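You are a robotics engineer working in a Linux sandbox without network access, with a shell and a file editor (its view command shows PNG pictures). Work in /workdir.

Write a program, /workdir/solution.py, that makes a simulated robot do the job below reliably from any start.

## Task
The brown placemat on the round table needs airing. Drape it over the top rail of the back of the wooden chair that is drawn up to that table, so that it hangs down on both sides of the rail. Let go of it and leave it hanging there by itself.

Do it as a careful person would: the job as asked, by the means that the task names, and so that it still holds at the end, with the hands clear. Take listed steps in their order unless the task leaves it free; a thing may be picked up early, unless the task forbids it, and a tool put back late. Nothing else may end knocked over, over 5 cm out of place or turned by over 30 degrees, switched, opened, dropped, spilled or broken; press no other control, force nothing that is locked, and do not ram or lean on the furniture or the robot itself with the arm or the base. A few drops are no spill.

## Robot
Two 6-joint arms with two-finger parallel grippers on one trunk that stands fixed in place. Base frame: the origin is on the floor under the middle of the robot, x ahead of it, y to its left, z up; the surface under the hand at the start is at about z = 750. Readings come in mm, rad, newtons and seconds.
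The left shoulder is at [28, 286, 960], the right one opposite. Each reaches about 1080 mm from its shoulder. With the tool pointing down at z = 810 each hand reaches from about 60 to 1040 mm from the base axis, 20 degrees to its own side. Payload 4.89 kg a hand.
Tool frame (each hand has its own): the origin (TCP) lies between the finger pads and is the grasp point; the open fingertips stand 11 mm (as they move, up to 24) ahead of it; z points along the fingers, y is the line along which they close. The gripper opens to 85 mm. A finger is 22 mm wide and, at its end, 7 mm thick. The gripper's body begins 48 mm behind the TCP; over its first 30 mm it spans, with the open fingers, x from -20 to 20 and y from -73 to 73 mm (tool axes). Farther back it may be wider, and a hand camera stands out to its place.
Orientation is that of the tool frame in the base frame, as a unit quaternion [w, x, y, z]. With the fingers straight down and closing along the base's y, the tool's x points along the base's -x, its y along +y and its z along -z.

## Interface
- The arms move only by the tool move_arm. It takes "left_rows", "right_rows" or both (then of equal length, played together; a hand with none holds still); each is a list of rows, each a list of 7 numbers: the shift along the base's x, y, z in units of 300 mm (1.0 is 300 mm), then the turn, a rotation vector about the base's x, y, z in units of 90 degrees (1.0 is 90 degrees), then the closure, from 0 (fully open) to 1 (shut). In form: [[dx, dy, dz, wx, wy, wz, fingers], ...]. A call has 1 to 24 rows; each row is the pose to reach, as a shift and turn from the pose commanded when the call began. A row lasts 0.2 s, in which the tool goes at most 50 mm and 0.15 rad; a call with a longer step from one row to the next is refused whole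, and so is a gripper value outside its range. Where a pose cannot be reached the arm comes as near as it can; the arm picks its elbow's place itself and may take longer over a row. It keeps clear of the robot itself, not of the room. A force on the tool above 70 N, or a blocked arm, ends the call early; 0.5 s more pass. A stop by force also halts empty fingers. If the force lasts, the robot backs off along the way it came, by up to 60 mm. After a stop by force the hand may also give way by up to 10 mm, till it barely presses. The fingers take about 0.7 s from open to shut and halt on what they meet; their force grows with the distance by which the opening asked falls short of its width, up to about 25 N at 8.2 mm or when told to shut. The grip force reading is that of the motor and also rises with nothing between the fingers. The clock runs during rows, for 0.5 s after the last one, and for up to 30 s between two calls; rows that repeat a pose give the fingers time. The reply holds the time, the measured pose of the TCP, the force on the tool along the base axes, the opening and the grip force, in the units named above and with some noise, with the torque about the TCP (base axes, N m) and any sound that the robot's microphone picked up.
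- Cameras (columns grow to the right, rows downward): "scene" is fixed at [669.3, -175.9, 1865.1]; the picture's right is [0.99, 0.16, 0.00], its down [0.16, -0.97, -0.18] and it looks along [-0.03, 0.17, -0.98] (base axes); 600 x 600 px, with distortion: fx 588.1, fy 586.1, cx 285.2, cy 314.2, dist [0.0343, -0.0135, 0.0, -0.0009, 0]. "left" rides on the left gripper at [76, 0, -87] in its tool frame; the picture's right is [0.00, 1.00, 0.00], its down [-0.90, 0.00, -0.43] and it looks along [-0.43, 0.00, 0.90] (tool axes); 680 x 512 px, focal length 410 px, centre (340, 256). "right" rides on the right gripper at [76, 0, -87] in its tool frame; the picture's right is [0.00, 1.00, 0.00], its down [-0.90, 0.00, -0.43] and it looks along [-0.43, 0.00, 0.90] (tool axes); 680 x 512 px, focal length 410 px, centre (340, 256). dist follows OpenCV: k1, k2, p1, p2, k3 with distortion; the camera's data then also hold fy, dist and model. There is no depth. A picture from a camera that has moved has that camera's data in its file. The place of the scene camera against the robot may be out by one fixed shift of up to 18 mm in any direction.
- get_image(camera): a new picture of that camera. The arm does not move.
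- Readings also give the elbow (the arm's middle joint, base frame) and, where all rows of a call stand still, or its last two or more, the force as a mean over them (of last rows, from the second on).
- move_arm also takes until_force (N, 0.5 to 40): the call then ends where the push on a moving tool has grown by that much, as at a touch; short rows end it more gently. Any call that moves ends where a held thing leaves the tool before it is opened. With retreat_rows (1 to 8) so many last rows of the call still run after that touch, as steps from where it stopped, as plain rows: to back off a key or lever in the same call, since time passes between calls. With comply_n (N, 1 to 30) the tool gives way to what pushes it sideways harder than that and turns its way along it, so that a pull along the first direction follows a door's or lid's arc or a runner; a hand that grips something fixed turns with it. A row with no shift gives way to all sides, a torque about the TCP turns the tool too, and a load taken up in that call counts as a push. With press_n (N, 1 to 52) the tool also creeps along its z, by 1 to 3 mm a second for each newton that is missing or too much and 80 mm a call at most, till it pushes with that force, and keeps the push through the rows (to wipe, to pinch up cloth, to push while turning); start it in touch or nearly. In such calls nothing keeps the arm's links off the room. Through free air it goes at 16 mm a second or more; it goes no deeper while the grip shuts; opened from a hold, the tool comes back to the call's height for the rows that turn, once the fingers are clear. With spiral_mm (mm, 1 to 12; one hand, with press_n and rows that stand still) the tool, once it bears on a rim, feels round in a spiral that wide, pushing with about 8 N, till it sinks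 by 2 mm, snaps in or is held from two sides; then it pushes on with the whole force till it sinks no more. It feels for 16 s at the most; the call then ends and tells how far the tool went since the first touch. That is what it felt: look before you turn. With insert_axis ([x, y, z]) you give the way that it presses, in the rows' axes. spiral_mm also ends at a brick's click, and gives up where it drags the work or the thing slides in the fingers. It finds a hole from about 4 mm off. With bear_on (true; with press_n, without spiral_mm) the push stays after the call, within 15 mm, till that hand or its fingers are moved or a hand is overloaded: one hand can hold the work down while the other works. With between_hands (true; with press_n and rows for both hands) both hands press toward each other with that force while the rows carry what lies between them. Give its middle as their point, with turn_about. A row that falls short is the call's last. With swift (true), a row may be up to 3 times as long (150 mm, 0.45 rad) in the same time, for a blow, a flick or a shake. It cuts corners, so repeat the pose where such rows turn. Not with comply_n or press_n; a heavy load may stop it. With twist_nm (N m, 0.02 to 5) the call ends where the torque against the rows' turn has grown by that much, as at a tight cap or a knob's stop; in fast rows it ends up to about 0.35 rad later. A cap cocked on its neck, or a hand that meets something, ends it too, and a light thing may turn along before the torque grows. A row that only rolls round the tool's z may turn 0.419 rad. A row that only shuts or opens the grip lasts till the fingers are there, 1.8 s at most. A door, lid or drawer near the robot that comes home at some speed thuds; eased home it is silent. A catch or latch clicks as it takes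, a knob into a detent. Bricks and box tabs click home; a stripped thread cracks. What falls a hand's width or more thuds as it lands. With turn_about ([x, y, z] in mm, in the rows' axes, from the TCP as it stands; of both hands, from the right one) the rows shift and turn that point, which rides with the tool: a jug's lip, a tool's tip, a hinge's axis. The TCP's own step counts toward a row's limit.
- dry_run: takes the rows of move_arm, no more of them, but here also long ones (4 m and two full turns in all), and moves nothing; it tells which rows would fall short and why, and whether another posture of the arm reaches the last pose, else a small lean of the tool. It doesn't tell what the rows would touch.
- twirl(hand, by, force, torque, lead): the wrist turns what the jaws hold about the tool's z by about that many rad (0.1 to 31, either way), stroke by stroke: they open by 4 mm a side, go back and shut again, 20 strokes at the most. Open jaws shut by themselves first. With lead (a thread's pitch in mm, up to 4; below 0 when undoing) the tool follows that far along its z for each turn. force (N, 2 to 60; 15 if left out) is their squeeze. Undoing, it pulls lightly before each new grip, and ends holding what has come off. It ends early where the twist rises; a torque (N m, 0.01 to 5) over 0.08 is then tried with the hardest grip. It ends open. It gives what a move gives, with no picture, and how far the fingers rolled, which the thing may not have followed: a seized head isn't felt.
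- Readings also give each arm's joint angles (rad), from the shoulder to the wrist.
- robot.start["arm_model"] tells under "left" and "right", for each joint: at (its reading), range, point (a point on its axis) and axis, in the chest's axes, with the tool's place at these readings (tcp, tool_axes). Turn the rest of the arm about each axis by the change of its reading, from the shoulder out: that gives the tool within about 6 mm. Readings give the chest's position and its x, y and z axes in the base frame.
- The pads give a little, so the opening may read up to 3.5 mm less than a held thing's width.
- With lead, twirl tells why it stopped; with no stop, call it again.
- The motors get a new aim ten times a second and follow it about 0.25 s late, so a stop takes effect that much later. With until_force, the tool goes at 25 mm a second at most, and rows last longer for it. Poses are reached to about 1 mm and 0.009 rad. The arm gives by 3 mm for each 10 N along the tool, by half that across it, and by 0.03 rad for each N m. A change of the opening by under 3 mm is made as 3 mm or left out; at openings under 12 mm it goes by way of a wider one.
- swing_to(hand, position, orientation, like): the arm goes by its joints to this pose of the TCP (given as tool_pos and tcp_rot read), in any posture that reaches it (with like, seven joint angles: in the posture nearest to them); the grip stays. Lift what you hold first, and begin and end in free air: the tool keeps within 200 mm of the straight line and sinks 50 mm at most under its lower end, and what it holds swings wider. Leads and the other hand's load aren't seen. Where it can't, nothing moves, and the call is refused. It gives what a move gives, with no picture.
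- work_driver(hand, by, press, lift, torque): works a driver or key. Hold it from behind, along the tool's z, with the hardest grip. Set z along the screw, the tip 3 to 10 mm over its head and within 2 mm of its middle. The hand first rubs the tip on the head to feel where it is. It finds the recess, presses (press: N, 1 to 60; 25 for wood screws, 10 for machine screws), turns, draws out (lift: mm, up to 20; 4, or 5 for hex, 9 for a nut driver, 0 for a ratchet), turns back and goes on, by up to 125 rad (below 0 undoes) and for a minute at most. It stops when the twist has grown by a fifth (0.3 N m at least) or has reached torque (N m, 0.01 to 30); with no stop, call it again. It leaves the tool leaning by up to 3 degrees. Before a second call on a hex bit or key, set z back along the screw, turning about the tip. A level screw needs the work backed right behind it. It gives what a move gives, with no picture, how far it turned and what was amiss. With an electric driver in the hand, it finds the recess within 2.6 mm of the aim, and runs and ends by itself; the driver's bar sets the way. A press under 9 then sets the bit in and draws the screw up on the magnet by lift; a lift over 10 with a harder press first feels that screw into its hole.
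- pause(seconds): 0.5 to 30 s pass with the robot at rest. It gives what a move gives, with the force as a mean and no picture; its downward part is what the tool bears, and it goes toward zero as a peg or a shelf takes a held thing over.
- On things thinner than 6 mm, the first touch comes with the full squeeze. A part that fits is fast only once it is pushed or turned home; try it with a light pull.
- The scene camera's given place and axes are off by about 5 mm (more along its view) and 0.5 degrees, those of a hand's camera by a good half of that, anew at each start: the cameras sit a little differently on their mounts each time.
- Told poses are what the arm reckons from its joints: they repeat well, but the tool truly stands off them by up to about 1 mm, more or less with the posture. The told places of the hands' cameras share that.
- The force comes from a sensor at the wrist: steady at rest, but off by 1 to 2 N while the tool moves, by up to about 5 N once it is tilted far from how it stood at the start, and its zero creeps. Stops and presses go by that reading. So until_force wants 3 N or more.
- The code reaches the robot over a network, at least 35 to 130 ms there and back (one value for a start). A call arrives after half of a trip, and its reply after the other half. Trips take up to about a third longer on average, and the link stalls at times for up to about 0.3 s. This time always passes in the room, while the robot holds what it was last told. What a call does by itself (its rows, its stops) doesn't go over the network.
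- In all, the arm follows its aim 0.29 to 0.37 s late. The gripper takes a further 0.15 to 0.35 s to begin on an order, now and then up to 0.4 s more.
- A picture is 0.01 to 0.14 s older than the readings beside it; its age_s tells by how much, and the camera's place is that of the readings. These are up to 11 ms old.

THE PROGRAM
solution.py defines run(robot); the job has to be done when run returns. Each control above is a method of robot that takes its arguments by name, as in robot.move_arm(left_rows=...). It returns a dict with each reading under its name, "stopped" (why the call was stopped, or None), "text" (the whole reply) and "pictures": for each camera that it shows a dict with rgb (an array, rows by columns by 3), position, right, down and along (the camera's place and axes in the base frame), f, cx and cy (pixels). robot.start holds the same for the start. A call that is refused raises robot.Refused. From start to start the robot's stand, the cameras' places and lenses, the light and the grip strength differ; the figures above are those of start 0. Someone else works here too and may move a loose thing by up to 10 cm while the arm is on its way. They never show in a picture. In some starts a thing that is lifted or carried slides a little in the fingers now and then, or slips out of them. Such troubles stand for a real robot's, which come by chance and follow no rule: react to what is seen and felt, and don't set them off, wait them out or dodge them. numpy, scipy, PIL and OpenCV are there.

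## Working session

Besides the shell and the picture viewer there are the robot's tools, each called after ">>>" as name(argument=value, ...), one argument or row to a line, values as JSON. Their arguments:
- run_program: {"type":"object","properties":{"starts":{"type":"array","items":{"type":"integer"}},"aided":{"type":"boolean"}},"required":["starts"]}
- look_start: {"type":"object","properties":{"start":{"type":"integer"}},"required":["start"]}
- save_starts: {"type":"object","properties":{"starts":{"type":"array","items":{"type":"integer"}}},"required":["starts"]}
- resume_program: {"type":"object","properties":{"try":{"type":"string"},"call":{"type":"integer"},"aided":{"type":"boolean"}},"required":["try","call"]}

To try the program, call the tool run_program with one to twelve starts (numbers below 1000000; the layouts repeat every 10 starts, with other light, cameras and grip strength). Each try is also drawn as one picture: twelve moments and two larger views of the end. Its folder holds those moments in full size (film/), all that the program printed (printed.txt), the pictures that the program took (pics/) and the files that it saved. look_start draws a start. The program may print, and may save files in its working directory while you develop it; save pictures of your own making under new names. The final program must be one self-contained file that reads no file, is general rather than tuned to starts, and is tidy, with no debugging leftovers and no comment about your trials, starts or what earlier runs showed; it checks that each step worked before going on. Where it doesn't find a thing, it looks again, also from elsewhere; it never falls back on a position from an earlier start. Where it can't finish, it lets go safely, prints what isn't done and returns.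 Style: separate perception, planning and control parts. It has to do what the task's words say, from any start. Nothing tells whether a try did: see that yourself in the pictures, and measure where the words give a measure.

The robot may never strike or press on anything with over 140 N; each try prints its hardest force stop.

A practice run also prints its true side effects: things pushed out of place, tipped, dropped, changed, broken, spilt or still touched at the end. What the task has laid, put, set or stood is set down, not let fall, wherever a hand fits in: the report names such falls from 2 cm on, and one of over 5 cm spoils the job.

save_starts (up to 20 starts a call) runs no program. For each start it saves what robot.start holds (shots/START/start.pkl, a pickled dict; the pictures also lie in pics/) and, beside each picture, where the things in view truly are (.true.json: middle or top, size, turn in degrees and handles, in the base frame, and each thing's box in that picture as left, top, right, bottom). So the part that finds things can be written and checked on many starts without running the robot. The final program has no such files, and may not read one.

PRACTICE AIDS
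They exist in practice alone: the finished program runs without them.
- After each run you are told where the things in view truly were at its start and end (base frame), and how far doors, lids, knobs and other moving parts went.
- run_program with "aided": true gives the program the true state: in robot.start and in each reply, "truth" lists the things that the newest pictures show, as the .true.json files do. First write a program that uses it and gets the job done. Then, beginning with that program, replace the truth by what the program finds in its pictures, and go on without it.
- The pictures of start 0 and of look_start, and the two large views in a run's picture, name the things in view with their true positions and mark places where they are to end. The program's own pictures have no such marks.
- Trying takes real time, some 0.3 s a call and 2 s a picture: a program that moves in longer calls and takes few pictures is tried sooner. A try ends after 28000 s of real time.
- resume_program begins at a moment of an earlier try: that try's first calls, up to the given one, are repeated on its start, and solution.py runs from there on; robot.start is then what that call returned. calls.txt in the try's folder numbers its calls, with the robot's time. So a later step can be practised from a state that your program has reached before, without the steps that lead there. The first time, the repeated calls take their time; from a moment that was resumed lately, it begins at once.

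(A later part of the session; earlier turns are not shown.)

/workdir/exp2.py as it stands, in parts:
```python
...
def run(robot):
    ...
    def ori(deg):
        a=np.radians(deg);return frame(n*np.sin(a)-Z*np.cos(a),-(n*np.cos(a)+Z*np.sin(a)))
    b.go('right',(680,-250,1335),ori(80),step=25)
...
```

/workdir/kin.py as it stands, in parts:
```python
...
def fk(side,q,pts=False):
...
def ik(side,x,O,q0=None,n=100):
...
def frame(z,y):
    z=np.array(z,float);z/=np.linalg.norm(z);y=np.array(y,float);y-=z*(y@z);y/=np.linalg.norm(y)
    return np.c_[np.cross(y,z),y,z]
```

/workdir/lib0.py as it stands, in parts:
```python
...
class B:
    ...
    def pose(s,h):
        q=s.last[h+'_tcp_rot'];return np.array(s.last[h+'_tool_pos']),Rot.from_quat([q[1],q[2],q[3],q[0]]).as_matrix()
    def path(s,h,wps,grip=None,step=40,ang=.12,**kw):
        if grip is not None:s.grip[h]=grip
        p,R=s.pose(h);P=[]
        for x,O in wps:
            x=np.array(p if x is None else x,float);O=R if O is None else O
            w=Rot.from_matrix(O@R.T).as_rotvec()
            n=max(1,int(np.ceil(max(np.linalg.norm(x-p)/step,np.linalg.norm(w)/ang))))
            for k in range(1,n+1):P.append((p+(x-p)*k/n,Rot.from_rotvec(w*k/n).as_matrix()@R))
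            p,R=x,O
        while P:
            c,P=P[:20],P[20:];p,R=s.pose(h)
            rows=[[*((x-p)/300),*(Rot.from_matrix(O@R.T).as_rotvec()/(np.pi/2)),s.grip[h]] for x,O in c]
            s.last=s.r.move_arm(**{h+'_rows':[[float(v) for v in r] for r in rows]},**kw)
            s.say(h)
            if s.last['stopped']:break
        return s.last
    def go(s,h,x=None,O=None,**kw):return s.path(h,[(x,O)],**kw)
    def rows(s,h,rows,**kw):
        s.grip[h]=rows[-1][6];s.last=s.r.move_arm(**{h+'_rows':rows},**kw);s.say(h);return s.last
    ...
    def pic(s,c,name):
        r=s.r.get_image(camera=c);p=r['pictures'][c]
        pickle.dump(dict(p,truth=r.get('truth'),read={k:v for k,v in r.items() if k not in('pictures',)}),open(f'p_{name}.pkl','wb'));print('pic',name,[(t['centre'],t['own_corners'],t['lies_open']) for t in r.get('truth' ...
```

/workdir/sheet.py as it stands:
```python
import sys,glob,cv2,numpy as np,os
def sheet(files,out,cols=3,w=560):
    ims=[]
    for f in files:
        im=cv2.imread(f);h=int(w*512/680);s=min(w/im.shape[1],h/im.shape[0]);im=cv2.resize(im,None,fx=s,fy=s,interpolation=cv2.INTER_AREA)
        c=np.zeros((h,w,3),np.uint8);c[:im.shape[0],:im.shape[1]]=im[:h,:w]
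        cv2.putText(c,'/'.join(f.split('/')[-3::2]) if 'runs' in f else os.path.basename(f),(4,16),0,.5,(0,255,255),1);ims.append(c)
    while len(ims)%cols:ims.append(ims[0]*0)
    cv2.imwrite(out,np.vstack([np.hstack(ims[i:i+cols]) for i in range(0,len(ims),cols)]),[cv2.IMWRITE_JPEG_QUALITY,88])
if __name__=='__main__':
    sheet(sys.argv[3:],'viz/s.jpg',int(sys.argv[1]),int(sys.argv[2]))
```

>>> resume_program(
  try="003_start0",
  call=25,
  aided=true,
)

```text
start 0: the program crashed; ended at 37 s after 4 calls; force stops 0; side effects: placemat left is still touched; picture: runs/004_start0/film.png
truly, at the start (base frame, mm): placemat middle [1011.0, -373.0, 752.0], its own corners [[788.0, -558.0, 753.0], [1091.0, -645.0, 755.0], [1222.0, -201.0, 756.0], [919.0, -114.0, 752.0]], 100% lying open
truly, at the end (base frame, mm): placemat middle [701.0, -270.0, 1101.0], its own corners [[705.0, -364.0, 1199.0], [672.0, -321.0, 1139.0], [763.0, -163.0, 878.0], [664.0, -333.0, 892.0]], 25% lying open
[ 308.3  485.4 1089.5]
32.9 left [344.3, 450.8, 1104.8] F [-0.5, -0.1, 0.6] T [0.05, -0.04, -0.02] w 85.2 0.0 None []
34.0 left [308.3, 485.9, 1089.4] F [-0.5, -0.7, 0.3] T [0.14, -0.03, 0.02] w 85.2 0.0 None []
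36.9 right [717.9, -305.4, 1292.1] F [-1.8, 0.9, -1.7] T [0.04, -0.19, -0.16] w 3.7 24.5 None []
Traceback (most recent call last):
  File "solution.py", line 52, in run
    b.go('right',(680,-250,1335),ori(80),step=25)
    ~~~~^^^^^^^^^^^^^^^^^^^^^^^^^^^^^^^^^^^^^^^^^
  File "solution.py", line 28, in go
    def go(s,h,x=None,O=None,**kw):return s.path(h,[(x,O)],**kw)
                                          ~~~~~~^^^^^^^^^^^^^^^^
  File "solution.py", line 24, in path
    s.last=s.r.move_arm(**{h+'_rows':[[float(v) for v in r] for r in rows]},**kw)
           ~~~~~~~~~~~~^^^^^^^^^^^^^^^^^^^^^^^^^^^^^^^^^^^^^^^^^^^^^^^^^^^^^^^^^^
Refused: row 1 steps farther than a row can; nothing moved
```

```bash
cd /workdir; sed -i 's/-(n\*np.cos(a)+Z\*np.sin(a)))/(n*np.cos(a)+Z*np.sin(a)))/' exp2.py; sed -i 's/step=40,ang=.12/step=40,ang=.1/' lib0.py; cat lib0.py exp2.py > solution.py
```

```text
(no output)
```

>>> resume_program(
  try="003_start0",
  call=25,
  aided=true,
)

```text
start 0: the program crashed; ended at 53 s after 13 calls; force stops 0; side effects: placemat left is still touched; picture: runs/005_start0/film.png
truly, at the start (base frame, mm): placemat middle [1011.0, -373.0, 752.0], its own corners [[788.0, -558.0, 753.0], [1091.0, -645.0, 755.0], [1222.0, -201.0, 756.0], [919.0, -114.0, 752.0]], 100% lying open
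truly, at the end (base frame, mm): placemat middle [555.0, 224.0, 779.0], its own corners [[490.0, 92.0, 708.0], [641.0, 117.0, 715.0], [695.0, 297.0, 632.0], [394.0, 276.0, 634.0]], 40% lying open; wooden chair middle [564.0, 37.0, 444.0], turned 3.0 degrees
[ 308.3  485.4 1089.5]
32.9 left [387.0, 409.9, 1123.7] F [-0.3, 0.1, 0.6] T [0.01, -0.02, -0.03] w 85.2 0.0 None []
34.6 left [308.5, 486.0, 1088.9] F [-0.9, -0.8, -0.1] T [0.14, -0.1, 0.0] w 85.2 0.0 None []
36.9 right [679.5, -249.1, 1336.0] F [-1.2, -0.5, -2.4] T [0.19, -0.02, -0.2] w 3.7 24.6 None []
41.5 right [569.8, 231.5, 1332.4] F [-1.0, -0.4, -2.6] T [0.19, -0.05, -0.15] w 3.7 24.9 None []
43.0 right [547.0, 327.9, 1332.9] F [-1.1, -0.4, -2.3] T [0.13, -0.05, -0.16] w 3.7 24.5 None []
pic a [([547.0, 380.0, 1151.0], [[505.0, 355.0, 1193.0], [583.0, 335.0, 1194.0], [663.0, 438.0, 941.0], [412.0, 418.0, 945.0]], 0.14)]
pic a2 [([549.0, 375.0, 1150.0], [[505.0, 359.0, 1194.0], [582.0, 341.0, 1193.0], [667.0, 423.0, 939.0], [417.0, 406.0, 942.0]], 0.13)]
46.9 right [549.2, 307.7, 1043.5] F [-1.7, 0.3, -1.4] T [0.08, -0.1, -0.21] w 3.7 25.3 None []
pic b [([551.0, 340.0, 850.0], [[517.0, 302.0, 898.0], [578.0, 288.0, 903.0], [674.0, 384.0, 637.0], [414.0, 358.0, 640.0]], 0.16)]
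pic b2 [([552.0, 340.0, 850.0], [[515.0, 302.0, 898.0], [579.0, 287.0, 903.0], [676.0, 384.0, 638.0], [414.0, 359.0, 640.0]], 0.16)]
51.7 right [561.4, 85.3, 858.8] F [-1.8, 1.0, -1.0] T [0.14, -0.13, -0.21] w 3.7 25.1 None []
52.6 right [561.3, 83.5, 843.3] F [-1.7, 1.0, -0.7] T [0.09, -0.14, -0.21] w 3.7 24.5 None []
Traceback (most recent call last):
  File "solution.py", line 56, in run
    b.path('right',[(arc(d,185),ori(65)) for d in (0,15,30,45,60,75,90)],step=20);b.pic('left','c');b.pic('scene','c2');b.pic('right','c3')
                                                                                  ~~~~~^^^^^^^^^^^^
  File "solution.py", line 35, in pic
    pickle.dump(dict(p,truth=r.get('truth'),read={k:v for k,v in r.items() if k not in('pictures',)}),open(f'p_{name}.pkl','wb'));print('pic',name,[(t['centre'],t['own_corners'],t['lies_open']) for t in r.get('truth') or []]);return p
                                                                                                                                                                 ~^^^^^^^^^^^^^^^
KeyError: 'own_corners'
```

```bash
cd /workdir; sed -i "s/t\['own_corners'\],t\['lies_open'\]/t.get('own_corners',t),t.get('lies_open')/" lib0.py; tail -4 runs/005_start0/calls.txt
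python3 - <<'E'
s=open('/workdir/exp2.py').read().split('\n')
out=[]
for l in s:
    if l.startswith("    b.path('left'") or l.startswith("    b.go('right',(680") or l.startswith("    b.go('right',c+n"): continue
    if "for d in (0,15" in l: l="    b.pic('left','c');b.pic('scene','c2');b.pic('right','c3')"
    out.append(l)
open('/workdir/exp3.py','w').write('\n'.join(out))
E
cat lib0.py exp3.py > solution.py
```

```text
35 47.0 s get_image
36 51.7 s move_arm
37 52.6 s move_arm
38 52.6 s get_image
```

>>> resume_program(
  try="005_start0",
  call=37,
  aided=true,
)

```text
start 0: the program ran to its end; ended at 64 s after 15 calls; force stops 0; side effects: none; picture: runs/006_start0/film.png
truly, at the start (base frame, mm): placemat middle [1011.0, -373.0, 752.0], its own corners [[788.0, -558.0, 753.0], [1091.0, -645.0, 755.0], [1222.0, -201.0, 756.0], [919.0, -114.0, 752.0]], 100% lying open
truly, at the end (base frame, mm): placemat middle [550.0, 257.0, 749.0], its own corners [[405.0, 188.0, 624.0], [709.0, 206.0, 641.0], [690.0, 294.0, 637.0], [387.0, 284.0, 645.0]], 19% lying open; wooden chair middle [564.0, 37.0, 444.0], turned 3.0 degrees
268.0, 644.0]], 0.32), ([564.0, 37.0, 444.0], {'name': 'wooden chair', 'centre': [564.0, 37.0, 444.0], 'size': [406.0, 474.0, 889.0], 'yaw': 3.0, 'tilt': 0, 'foot_top_z': [0.0, 889.0]}, None)]
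pic d2 [([553.0, 239.0, 757.0], [[449.0, 176.0, 631.0], [688.0, 184.0, 653.0], [678.0, 330.0, 641.0], [397.0, 274.0, 642.0]], 0.32), ([564.0, 37.0, 444.0], {'name': 'wooden chair', 'centre': [564.0, 37.0, 444.0], 'size': [406.0, 474.0, 889.0], 'yaw': 3.0, 'tilt': 0, 'foot_top_z': [0.0, 889.0]}, None)]
pic d3 [([553.0, 239.0, 757.0], [[450.0, 177.0, 631.0], [687.0, 185.0, 653.0], [677.0, 333.0, 640.0], [396.0, 274.0, 642.0]], 0.32), ([564.0, 37.0, 444.0], {'name': 'wooden chair', 'centre': [564.0, 37.0, 444.0], 'size': [406.0, 474.0, 889.0], 'yaw': 3.0, 'tilt': 0, 'foot_top_z': [0.0, 889.0]}, None)]
57.8 right [558.1, 132.3, 736.1] F [-1.3, 0.2, -1.0] T [0.14, -0.11, -0.16] w 42.5 0.0 None []
pic e [([549.0, 257.0, 749.0], [[405.0, 188.0, 624.0], [709.0, 206.0, 641.0], [690.0, 293.0, 637.0], [387.0, 284.0, 645.0]], 0.19), ([564.0, 37.0, 444.0], {'name': 'wooden chair', 'centre': [564.0, 37.0, 444.0], 'size': [406.0, 474.0, 889.0], 'yaw': 3.0, 'tilt': 0, 'foot_top_z': [0.0, 889.0]}, None)]
59.9 right [565.3, 23.0, 787.9] F [-1.5, 0.6, -1.3] T [0.12, -0.11, -0.19] w 42.5 0.1 None []
pic f [([550.0, 257.0, 749.0], [[405.0, 188.0, 624.0], [709.0, 206.0, 641.0], [690.0, 294.0, 637.0], [387.0, 284.0, 645.0]], 0.19), ([564.0, 37.0, 444.0], {'name': 'wooden chair', 'centre': [564.0, 37.0, 444.0], 'size': [406.0, 474.0, 889.0], 'yaw': 3.0, 'tilt': 0, 'foot_top_z': [0.0, 889.0]}, None)]
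pic f2 [([550.0, 257.0, 749.0], [[405.0, 188.0, 624.0], [709.0, 206.0, 641.0], [690.0, 294.0, 637.0], [387.0, 284.0, 645.0]], 0.19), ([564.0, 37.0, 444.0], {'name': 'wooden chair', 'centre': [564.0, 37.0, 444.0], 'size': [406.0, 474.0, 889.0], 'yaw': 3.0, 'tilt': 0, 'foot_top_z': [0.0, 889.0]}, None)]
pic f3 [([550.0, 257.0, 749.0], [[405.0, 188.0, 624.0], [709.0, 206.0, 641.0], [690.0, 294.0, 637.0], [387.0, 284.0, 645.0]], 0.19), ([564.0, 37.0, 444.0], {'name': 'wooden chair', 'centre': [564.0, 37.0, 444.0], 'size': [406.0, 474.0, 889.0], 'yaw': 3.0, 'tilt': 0, 'foot_top_z': [0.0, 889.0]}, None)]
pic g [([550.0, 257.0, 749.0], [[405.0, 188.0, 624.0], [709.0, 206.0, 641.0], [690.0, 294.0, 637.0], [387.0, 284.0, 645.0]], 0.19), ([564.0, 37.0, 444.0], {'name': 'wooden chair', 'centre': [564.0, 37.0, 444.0], 'size': [406.0, 474.0, 889.0], 'yaw': 3.0, 'tilt': 0, 'foot_top_z': [0.0, 889.0]}, None)]
```

```bash
cd /workdir; cut -c1-150 runs/006_start0/printed.txt; ls runs/005_start0/pics runs/006_start0/pics | grep png; python3 sheet.py 4 420 $(ls runs/005_start0/pics/*.png | tail -5 | head -4) $(ls runs/006_start0/pics/*.png | tail -11)
```

```text
[ 308.3  485.4 1089.5]
pic c [([555.0, 224.0, 779.0], [[490.0, 92.0, 708.0], [642.0, 121.0, 717.0], [697.0, 294.0, 634.0], [394.0, 278.0, 634.0]], 0.4), ([564.0, 37.0, 444.0
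pic c2 [([554.0, 223.0, 779.0], [[490.0, 91.0, 708.0], [644.0, 111.0, 715.0], [694.0, 298.0, 632.0], [394.0, 277.0, 634.0]], 0.4), ([564.0, 37.0, 444.
pic c3 [([555.0, 223.0, 779.0], [[489.0, 91.0, 708.0], [649.0, 107.0, 716.0], [695.0, 297.0, 632.0], [393.0, 280.0, 634.0]], 0.4), ([564.0, 37.0, 444.
55.2 right [558.2, 131.9, 736.5] F [-1.5, 0.6, -1.1] T [0.23, -0.11, -0.17] w 3.7 25.0 stopped in row 10 (right hand): the arm was blocked; the comman
pic d [([553.0, 238.0, 757.0], [[450.0, 176.0, 631.0], [688.0, 184.0, 653.0], [684.0, 322.0, 642.0], [395.0, 268.0, 644.0]], 0.32), ([564.0, 37.0, 444
pic d2 [([553.0, 239.0, 757.0], [[449.0, 176.0, 631.0], [688.0, 184.0, 653.0], [678.0, 330.0, 641.0], [397.0, 274.0, 642.0]], 0.32), ([564.0, 37.0, 44
pic d3 [([553.0, 239.0, 757.0], [[450.0, 177.0, 631.0], [687.0, 185.0, 653.0], [677.0, 333.0, 640.0], [396.0, 274.0, 642.0]], 0.32), ([564.0, 37.0, 44
57.8 right [558.1, 132.3, 736.1] F [-1.3, 0.2, -1.0] T [0.14, -0.11, -0.16] w 42.5 0.0 None []
pic e [([549.0, 257.0, 749.0], [[405.0, 188.0, 624.0], [709.0, 206.0, 641.0], [690.0, 293.0, 637.0], [387.0, 284.0, 645.0]], 0.19), ([564.0, 37.0, 444
59.9 right [565.3, 23.0, 787.9] F [-1.5, 0.6, -1.3] T [0.12, -0.11, -0.19] w 42.5 0.1 None []
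pic f [([550.0, 257.0, 749.0], [[405.0, 188.0, 624.0], [709.0, 206.0, 641.0], [690.0, 294.0, 637.0], [387.0, 284.0, 645.0]], 0.19), ([564.0, 37.0, 444
pic f2 [([550.0, 257.0, 749.0], [[405.0, 188.0, 624.0], [709.0, 206.0, 641.0], [690.0, 294.0, 637.0], [387.0, 284.0, 645.0]], 0.19), ([564.0, 37.0, 44
pic f3 [([550.0, 257.0, 749.0], [[405.0, 188.0, 624.0], [709.0, 206.0, 641.0], [690.0, 294.0, 637.0], [387.0, 284.0, 645.0]], 0.19), ([564.0, 37.0, 44
pic g [([550.0, 257.0, 749.0], [[405.0, 188.0, 624.0], [709.0, 206.0, 641.0], [690.0, 294.0, 637.0], [387.0, 284.0, 645.0]], 0.19), ([564.0, 37.0, 444
031_right.png
039_left.png
040_scene.png
042_left.png
043_scene.png
047_left.png
049_left.png
050_scene.png
051_right.png
053_left.png
054_scene.png
055_right.png
057_left.png
059_left.png
060_scene.png
061_right.png
063_left.png
```

View /workdir/viz/s.jpg

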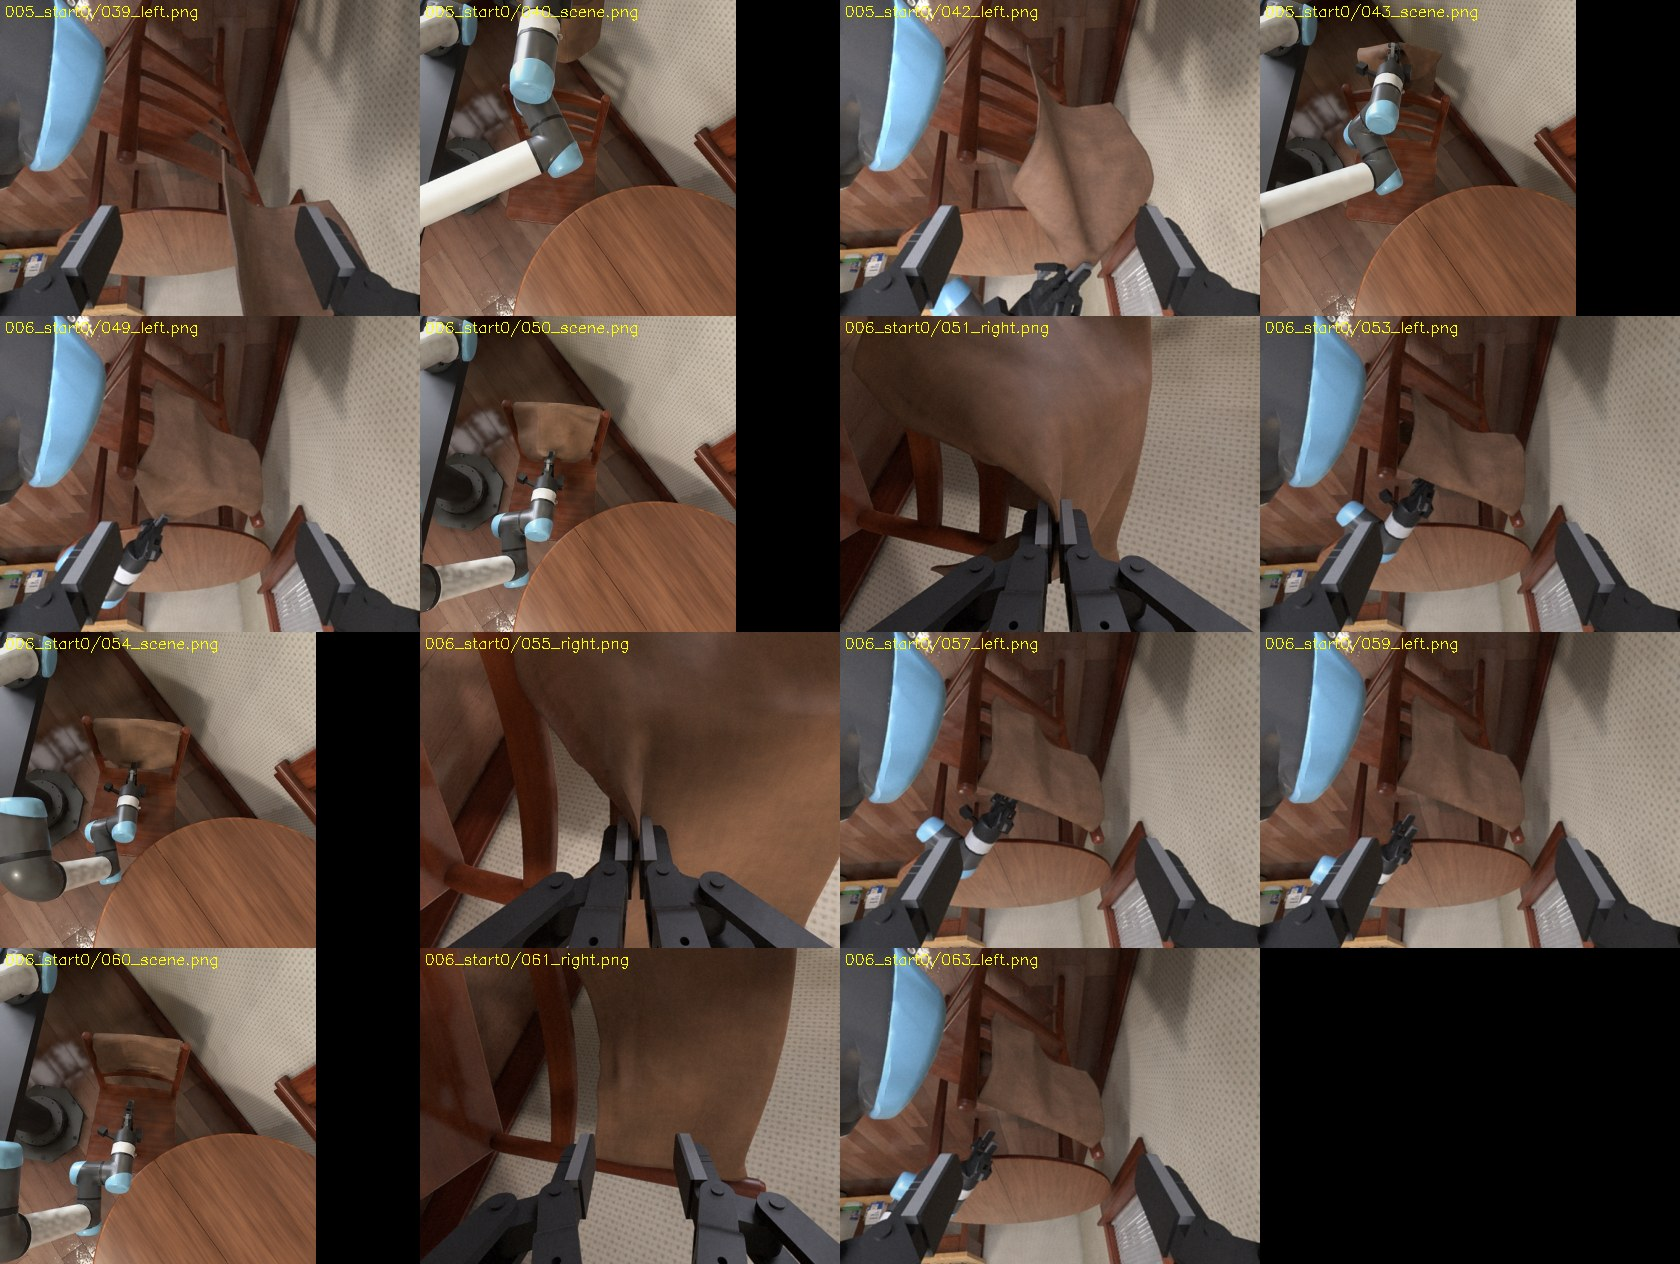

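```bash
cd /workdir; python3 -c "
from kin import *
np.set_printoptions(precision=2,suppress=True,linewidth=200)
c=np.array([551,268,843.]);n=np.array([-.057,.998,0]);Z=np.array([0,0,1.])
def ori(deg):
    a=np.radians(deg);return frame(n*np.sin(a)-Z*np.cos(a),(n*np.cos(a)+Z*np.sin(a)))
def show(p,t):
    q,e=ik('right',np.array(p,float),ori(t),[.5,.9,0,1.2,3,1,.8]);x,O,P,A=fk('right',q,True)
    print(np.round(p),t,q,round(e,1),'el',P[3].round(),'w1',P[4].round(),'w2',P[5].round(), 'edge',round(np.linalg.norm(P[4][:2]-[1020,-480])-485))
show((558,132,736),65)
for t in (30,35,40,45,50):show((558,175,690),t)
for t in (30,35,40,45,50):show((558,75,690),t)
for t in (50,60,70,80,90):show((548,320,1335),t)
for t in (70,80,90,100):show((548,420,1335),t)
for t in (30,40,50,60):show((548,310,1040),t)
for t in (30,40,50,60,70):show((750,-350,1260),t)
for t in (30,40,50,60,70):show((600,0,1330),t)
"

```

```text
[558 132 736] 65 [0.36 1.1  0.   1.7  3.36 0.52 0.63] 0.0 el [ 412. -282. 1154.] w1 [ 536. -235.  785.] w2 [ 491. -116.  785.] edge 58
[558 175 690] 30 [0.56 0.99 0.   1.53 2.79 1.12 0.57] 0.0 el [ 358. -225. 1192.] w1 [ 551. -105.  873.] w2 [483.   3. 873.] edge 116
[558 175 690] 35 [0.54 1.01 0.   1.56 2.88 1.04 0.57] 0.0 el [ 366. -230. 1186.] w1 [ 549. -121.  858.] w2 [484. -12. 858.] edge 107
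[558 175 690] 40 [0.51 1.03 0.   1.58 2.96 0.96 0.57] 0.0 el [ 374. -235. 1178.] w1 [ 548. -137.  841.] w2 [485. -26. 841.] edge 99
[558 175 690] 45 [0.49 1.06 0.   1.59 3.05 0.87 0.58] 0.0 el [ 383. -239. 1168.] w1 [ 547. -151.  822.] w2 [487. -39. 822.] edge 91
[558 175 690] 50 [0.47 1.09 0.   1.59 3.14 0.79 0.6 ] 0.0 el [ 393. -242. 1155.] w1 [ 546. -164.  802.] w2 [488. -51. 802.] edge 85
[558  75 690] 30 [0.42 0.9  0.   1.76 2.86 1.09 0.42] 0.0 el [ 360. -277. 1225.] w1 [ 528. -202.  879.] w2 [476. -86. 879.] edge 80
[558  75 690] 35 [0.4  0.92 0.   1.78 2.92 1.   0.41] 0.0 el [ 368. -284. 1219.] w1 [ 525. -218.  866.] w2 [ 476. -101.  866.] edge 75
[558  75 690] 40 [0.37 0.94 0.   1.79 2.99 0.91 0.4 ] 0.0 el [ 378. -290. 1211.] w1 [ 522. -234.  850.] w2 [ 477. -115.  850.] edge 70
[558  75 690] 45 [0.34 0.97 0.   1.8  3.05 0.83 0.4 ] 0.0 el [ 388. -295. 1200.] w1 [ 520. -248.  834.] w2 [ 477. -128.  834.] edge 66
[558  75 690] 50 [0.32 1.01 0.   1.81 3.12 0.74 0.4 ] 0.0 el [ 399. -300. 1187.] w1 [ 518. -261.  816.] w2 [ 478. -140.  816.] edge 63
[ 548  320 1335] 50 [0.66 0.78 0.   0.33 1.71 0.89 0.82] 0.0 el [ 292. -231. 1262.] w1 [ 571.  -16. 1435.] w2 [ 493.   84. 1435.] edge 161
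[ 548  320 1335] 60 [0.63 0.67 0.   0.66 2.08 0.76 0.91] 0.0 el [ 269. -259. 1294.] w1 [ 576.  -35. 1388.] w2 [ 501.   68. 1388.] edge 144
[ 548  320 1335] 70 [0.61 0.65 0.   0.83 2.44 0.64 1.06] 0.0 el [ 267. -267. 1298.] w1 [ 587.  -44. 1336.] w2 [ 514.   60. 1336.] edge 130
[ 548  320 1335] 80 [0.6  0.7  0.   0.88 2.82 0.56 1.29] 0.0 el [ 281. -261. 1286.] w1 [ 606.  -41. 1283.] w2 [ 535.   64. 1283.] edge 118
[ 548  320 1335] 90 [0.59 0.79 0.   0.84 3.2  0.53 1.57] 0.0 el [ 308. -245. 1258.] w1 [ 633.  -27. 1235.] w2 [ 562.   78. 1235.] edge 111
[ 548  420 1335] 70 [0.72 1.11 0.   0.03 2.13 0.73 1.16] 30.5 el [ 342. -166. 1151.] w1 [ 611.   68. 1314.] w2 [ 528.  164. 1315.] edge 199
[ 548  420 1335] 80 [0.7  1.04 0.   0.26 2.58 0.67 1.34] 0.0 el [ 335. -177. 1175.] w1 [ 622.   67. 1281.] w2 [ 540.  164. 1281.] edge 191
[ 548  420 1335] 90 [0.7  1.21 0.   0.03 2.81 0.64 1.57] 3.2 el [ 360. -158. 1109.] w1 [ 644.   82. 1233.] w2 [ 562.  179. 1233.] edge 191
[ 548  420 1335] 100 [0.71 1.42 0.   0.03 2.97 0.68 1.78] 46.4 el [ 375. -142. 1025.] w1 [ 672.  110. 1072.] w2 [ 589.  207. 1072.] edge 200
[ 548  310 1040] 30 [0.72 0.75 0.   0.95 2.05 1.16 0.73] 0.0 el [ 275. -224. 1270.] w1 [ 567.   32. 1216.] w2 [ 484.  127. 1216.] edge 198
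[ 548  310 1040] 40 [0.68 0.72 0.   1.11 2.28 1.02 0.75] 0.0 el [ 272. -239. 1281.] w1 [ 567.   -0. 1181.] w2 [ 487.   98. 1181.] edge 175
[ 548  310 1040] 50 [0.65 0.71 0.   1.23 2.53 0.88 0.81] 0.0 el [ 277. -247. 1282.] w1 [ 569.  -27. 1140.] w2 [ 492.   75. 1140.] edge 155
[ 548  310 1040] 60 [0.62 0.74 0.   1.3  2.79 0.75 0.9 ] 0.0 el [ 290. -247. 1273.] w1 [ 574.  -45. 1093.] w2 [ 500.   58. 1093.] edge 138
[ 750 -350 1260] 30 [-0.27  0.59  0.    0.52  0.93  1.08 -0.37] 0.0 el [ 290. -475. 1313.] w1 [ 629. -568. 1488.] w2 [ 662. -445. 1488.] edge -84
[ 750 -350 1260] 40 [-0.31  0.6   0.    0.55  0.85  0.93 -0.47] 0.0 el [ 289. -487. 1311.] w1 [ 629. -597. 1474.] w2 [ 668. -476. 1474.] edge -77
[ 750 -350 1260] 50 [-0.35  0.61  0.    0.56  0.73  0.79 -0.59] 0.0 el [ 293. -498. 1307.] w1 [ 632. -623. 1458.] w2 [ 676. -504. 1458.] edge -71
[ 750 -350 1260] 60 [-0.38  0.65  0.    0.55  0.56  0.67 -0.76] 0.0 el [ 301. -510. 1298.] w1 [ 640. -647. 1440.] w2 [ 687. -529. 1440.] edge -70
[ 750 -350 1260] 70 [-0.41  0.71  0.    0.5   0.32  0.57 -0.97] 0.0 el [ 318. -524. 1281.] w1 [ 655. -669. 1420.] w2 [ 705. -552. 1420.] edge -74
[ 600    0 1330] 30 [0.28 0.38 0.   0.74 1.25 1.06 0.26] 0.0 el [ 209. -369. 1355.] w1 [ 547. -270. 1527.] w2 [ 512. -149. 1527.] edge 32
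[ 600    0 1330] 40 [0.23 0.31 0.   0.91 1.36 0.89 0.22] 0.0 el [ 183. -384. 1365.] w1 [ 541. -301. 1501.] w2 [ 512. -178. 1501.] edge 26
[ 600    0 1330] 50 [0.18 0.25 0.   1.06 1.46 0.71 0.19] 0.0 el [ 162. -395. 1372.] w1 [ 536. -328. 1471.] w2 [ 513. -203. 1471.] edge 23
[ 600    0 1330] 60 [0.14 0.21 0.   1.2  1.55 0.53 0.16] 0.0 el [ 147. -401. 1376.] w1 [ 531. -349. 1438.] w2 [ 514. -223. 1438.] edge 21
[ 600    0 1330] 70 [0.1  0.19 0.   1.33 1.64 0.35 0.14] 0.0 el [ 138. -405. 1377.] w1 [ 528. -364. 1400.] w2 [ 514. -237. 1400.] edge 21
```

```bash
cd /workdir; cat > exp4.py <<'E'
def look(cam_pos,target,up):
    a=np.array(target,float)-cam_pos;a/=np.linalg.norm(a)
    d=np.array(up,float);d-=a*(a@d);d/=np.linalg.norm(d)
    r=np.cross(d,a)
    T=np.array([[0,1,0],[-.903,0,-.43],[-.43,0,.903]]).T
    O=Rot.from_matrix(np.c_[r,d,a]@T.T).as_matrix()
    return np.array(cam_pos)-O@np.array([76,0,-87]),O
def mat(r):
    t=[x for x in r['truth'] if x['name']=='placemat'];return t[0] if t else None
def run(robot):
    b=B(robot);Z=np.array([0,0,1.])
    t0=mat(robot.start);off=np.array(t0['centre'])-[1011,-373,752]
    c=np.array([551,268,850.])+off;n=np.array([-.057,.998,0])
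    for k,y in enumerate((160,220,280)):
        b.go('left',*look(np.array([520,y,1320.]),(540,y,850),(1,0,0)));b.pic('left',f'c{k}')
    for k,y in enumerate((-340,-400,-460)):
        b.go('right',*look(np.array([700,y,1330.]),(1130,y,750),(1,0,0)));b.pic('right',f'm{k}')
    t=t0
    for k in range(4):
        C=np.array(t['own_corners'],float)
        m=(C[0]+C[1])/2;u=(C[2]+C[3])/2-m;u[2]=0;u/=np.linalg.norm(u)
        g=m+u*50;g[2]=752
        O=frame((0,0,-1),u)
        print('reach',np.linalg.norm(g[:2]-[60,-420]))
        b.go('right',g+[0,0,130],O,grip=.15);b.pic('right',f'h{k}')
        r=b.go('right',g+[0,0,40],O);b.pic('right',f'pre{k}')
        t2=mat(robot.get_image(camera='right'))
        if np.linalg.norm(np.array(t2['centre'])-t['centre'])<10:break
        print('MOVED',t2);t=t2
        b.go('right',g+[-50,0,150],O)
    r=b.go('right',g+[0,0,0],O,until_force=4)
    r=b.rows('right',[[0,0,0,0,0,0,.15]]*1+[[0,0,0,0,0,0,1]]*5,press_n=8)
    b.pic('right','pinch')
    def ori(deg,n=n):
        a=np.radians(deg);return frame(n*np.sin(a)-Z*np.cos(a),(n*np.cos(a)+Z*np.sin(a)))
    def chk():
        if b.last['right_width']<1.5 or b.last['stopped']:
            print('TROUBLE',b.last['text']);robot.pause(seconds=1.5);b.pic('scene','t0');b.pic('right','t1');b.pic('left','t2');return True
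    b.path('right',[(g+[0,0,100],O),((780,-400,1100),ori(15)),((650,-250,1260),ori(35))],step=30)
    if chk():return
    b.pic('right','hang')
    b.path('left',[((450,350,1150),frame((.2,0,-1),(0,1,0))),look(np.array([230,560,1130.])+off,c+[0,0,-30],(1,-1,0))])
    b.path('right',[(c-n*200+Z*485,ori(45)),(c+n*45+Z*485,ori(70))],step=30)
    if chk():return
    b.pic('left','a')
    b.go('right',c+n*35+Z*190,ori(55),step=25)
    if chk():return
    def arc(d,r):a=np.radians(d);return c+r*(Z*np.cos(a)-n*np.sin(a))
    b.path('right',[(arc(d,180-d/15),ori(55-d/150*18)) for d in range(0,151,15)],step=26)
    if chk():return
    b.pic('left','d')
    b.rows('right',[[0,0,0,0,0,0,.5]]*4)
    p,O=b.pose('right')
    b.go('right',p-O[:,2]*120,step=30);b.pic('left','f');b.pic('right','f3')
E
python3 - <<'E'
s=open('/workdir/lib0.py').read()
s=s.replace("for t in r.get('truth') or []]","for t in r.get('truth') or [] if 'own_corners' in t]")
open('/workdir/lib0.py','w').write(s)
E
cat lib0.py exp4.py > solution.py
```

```text
(no output)
```

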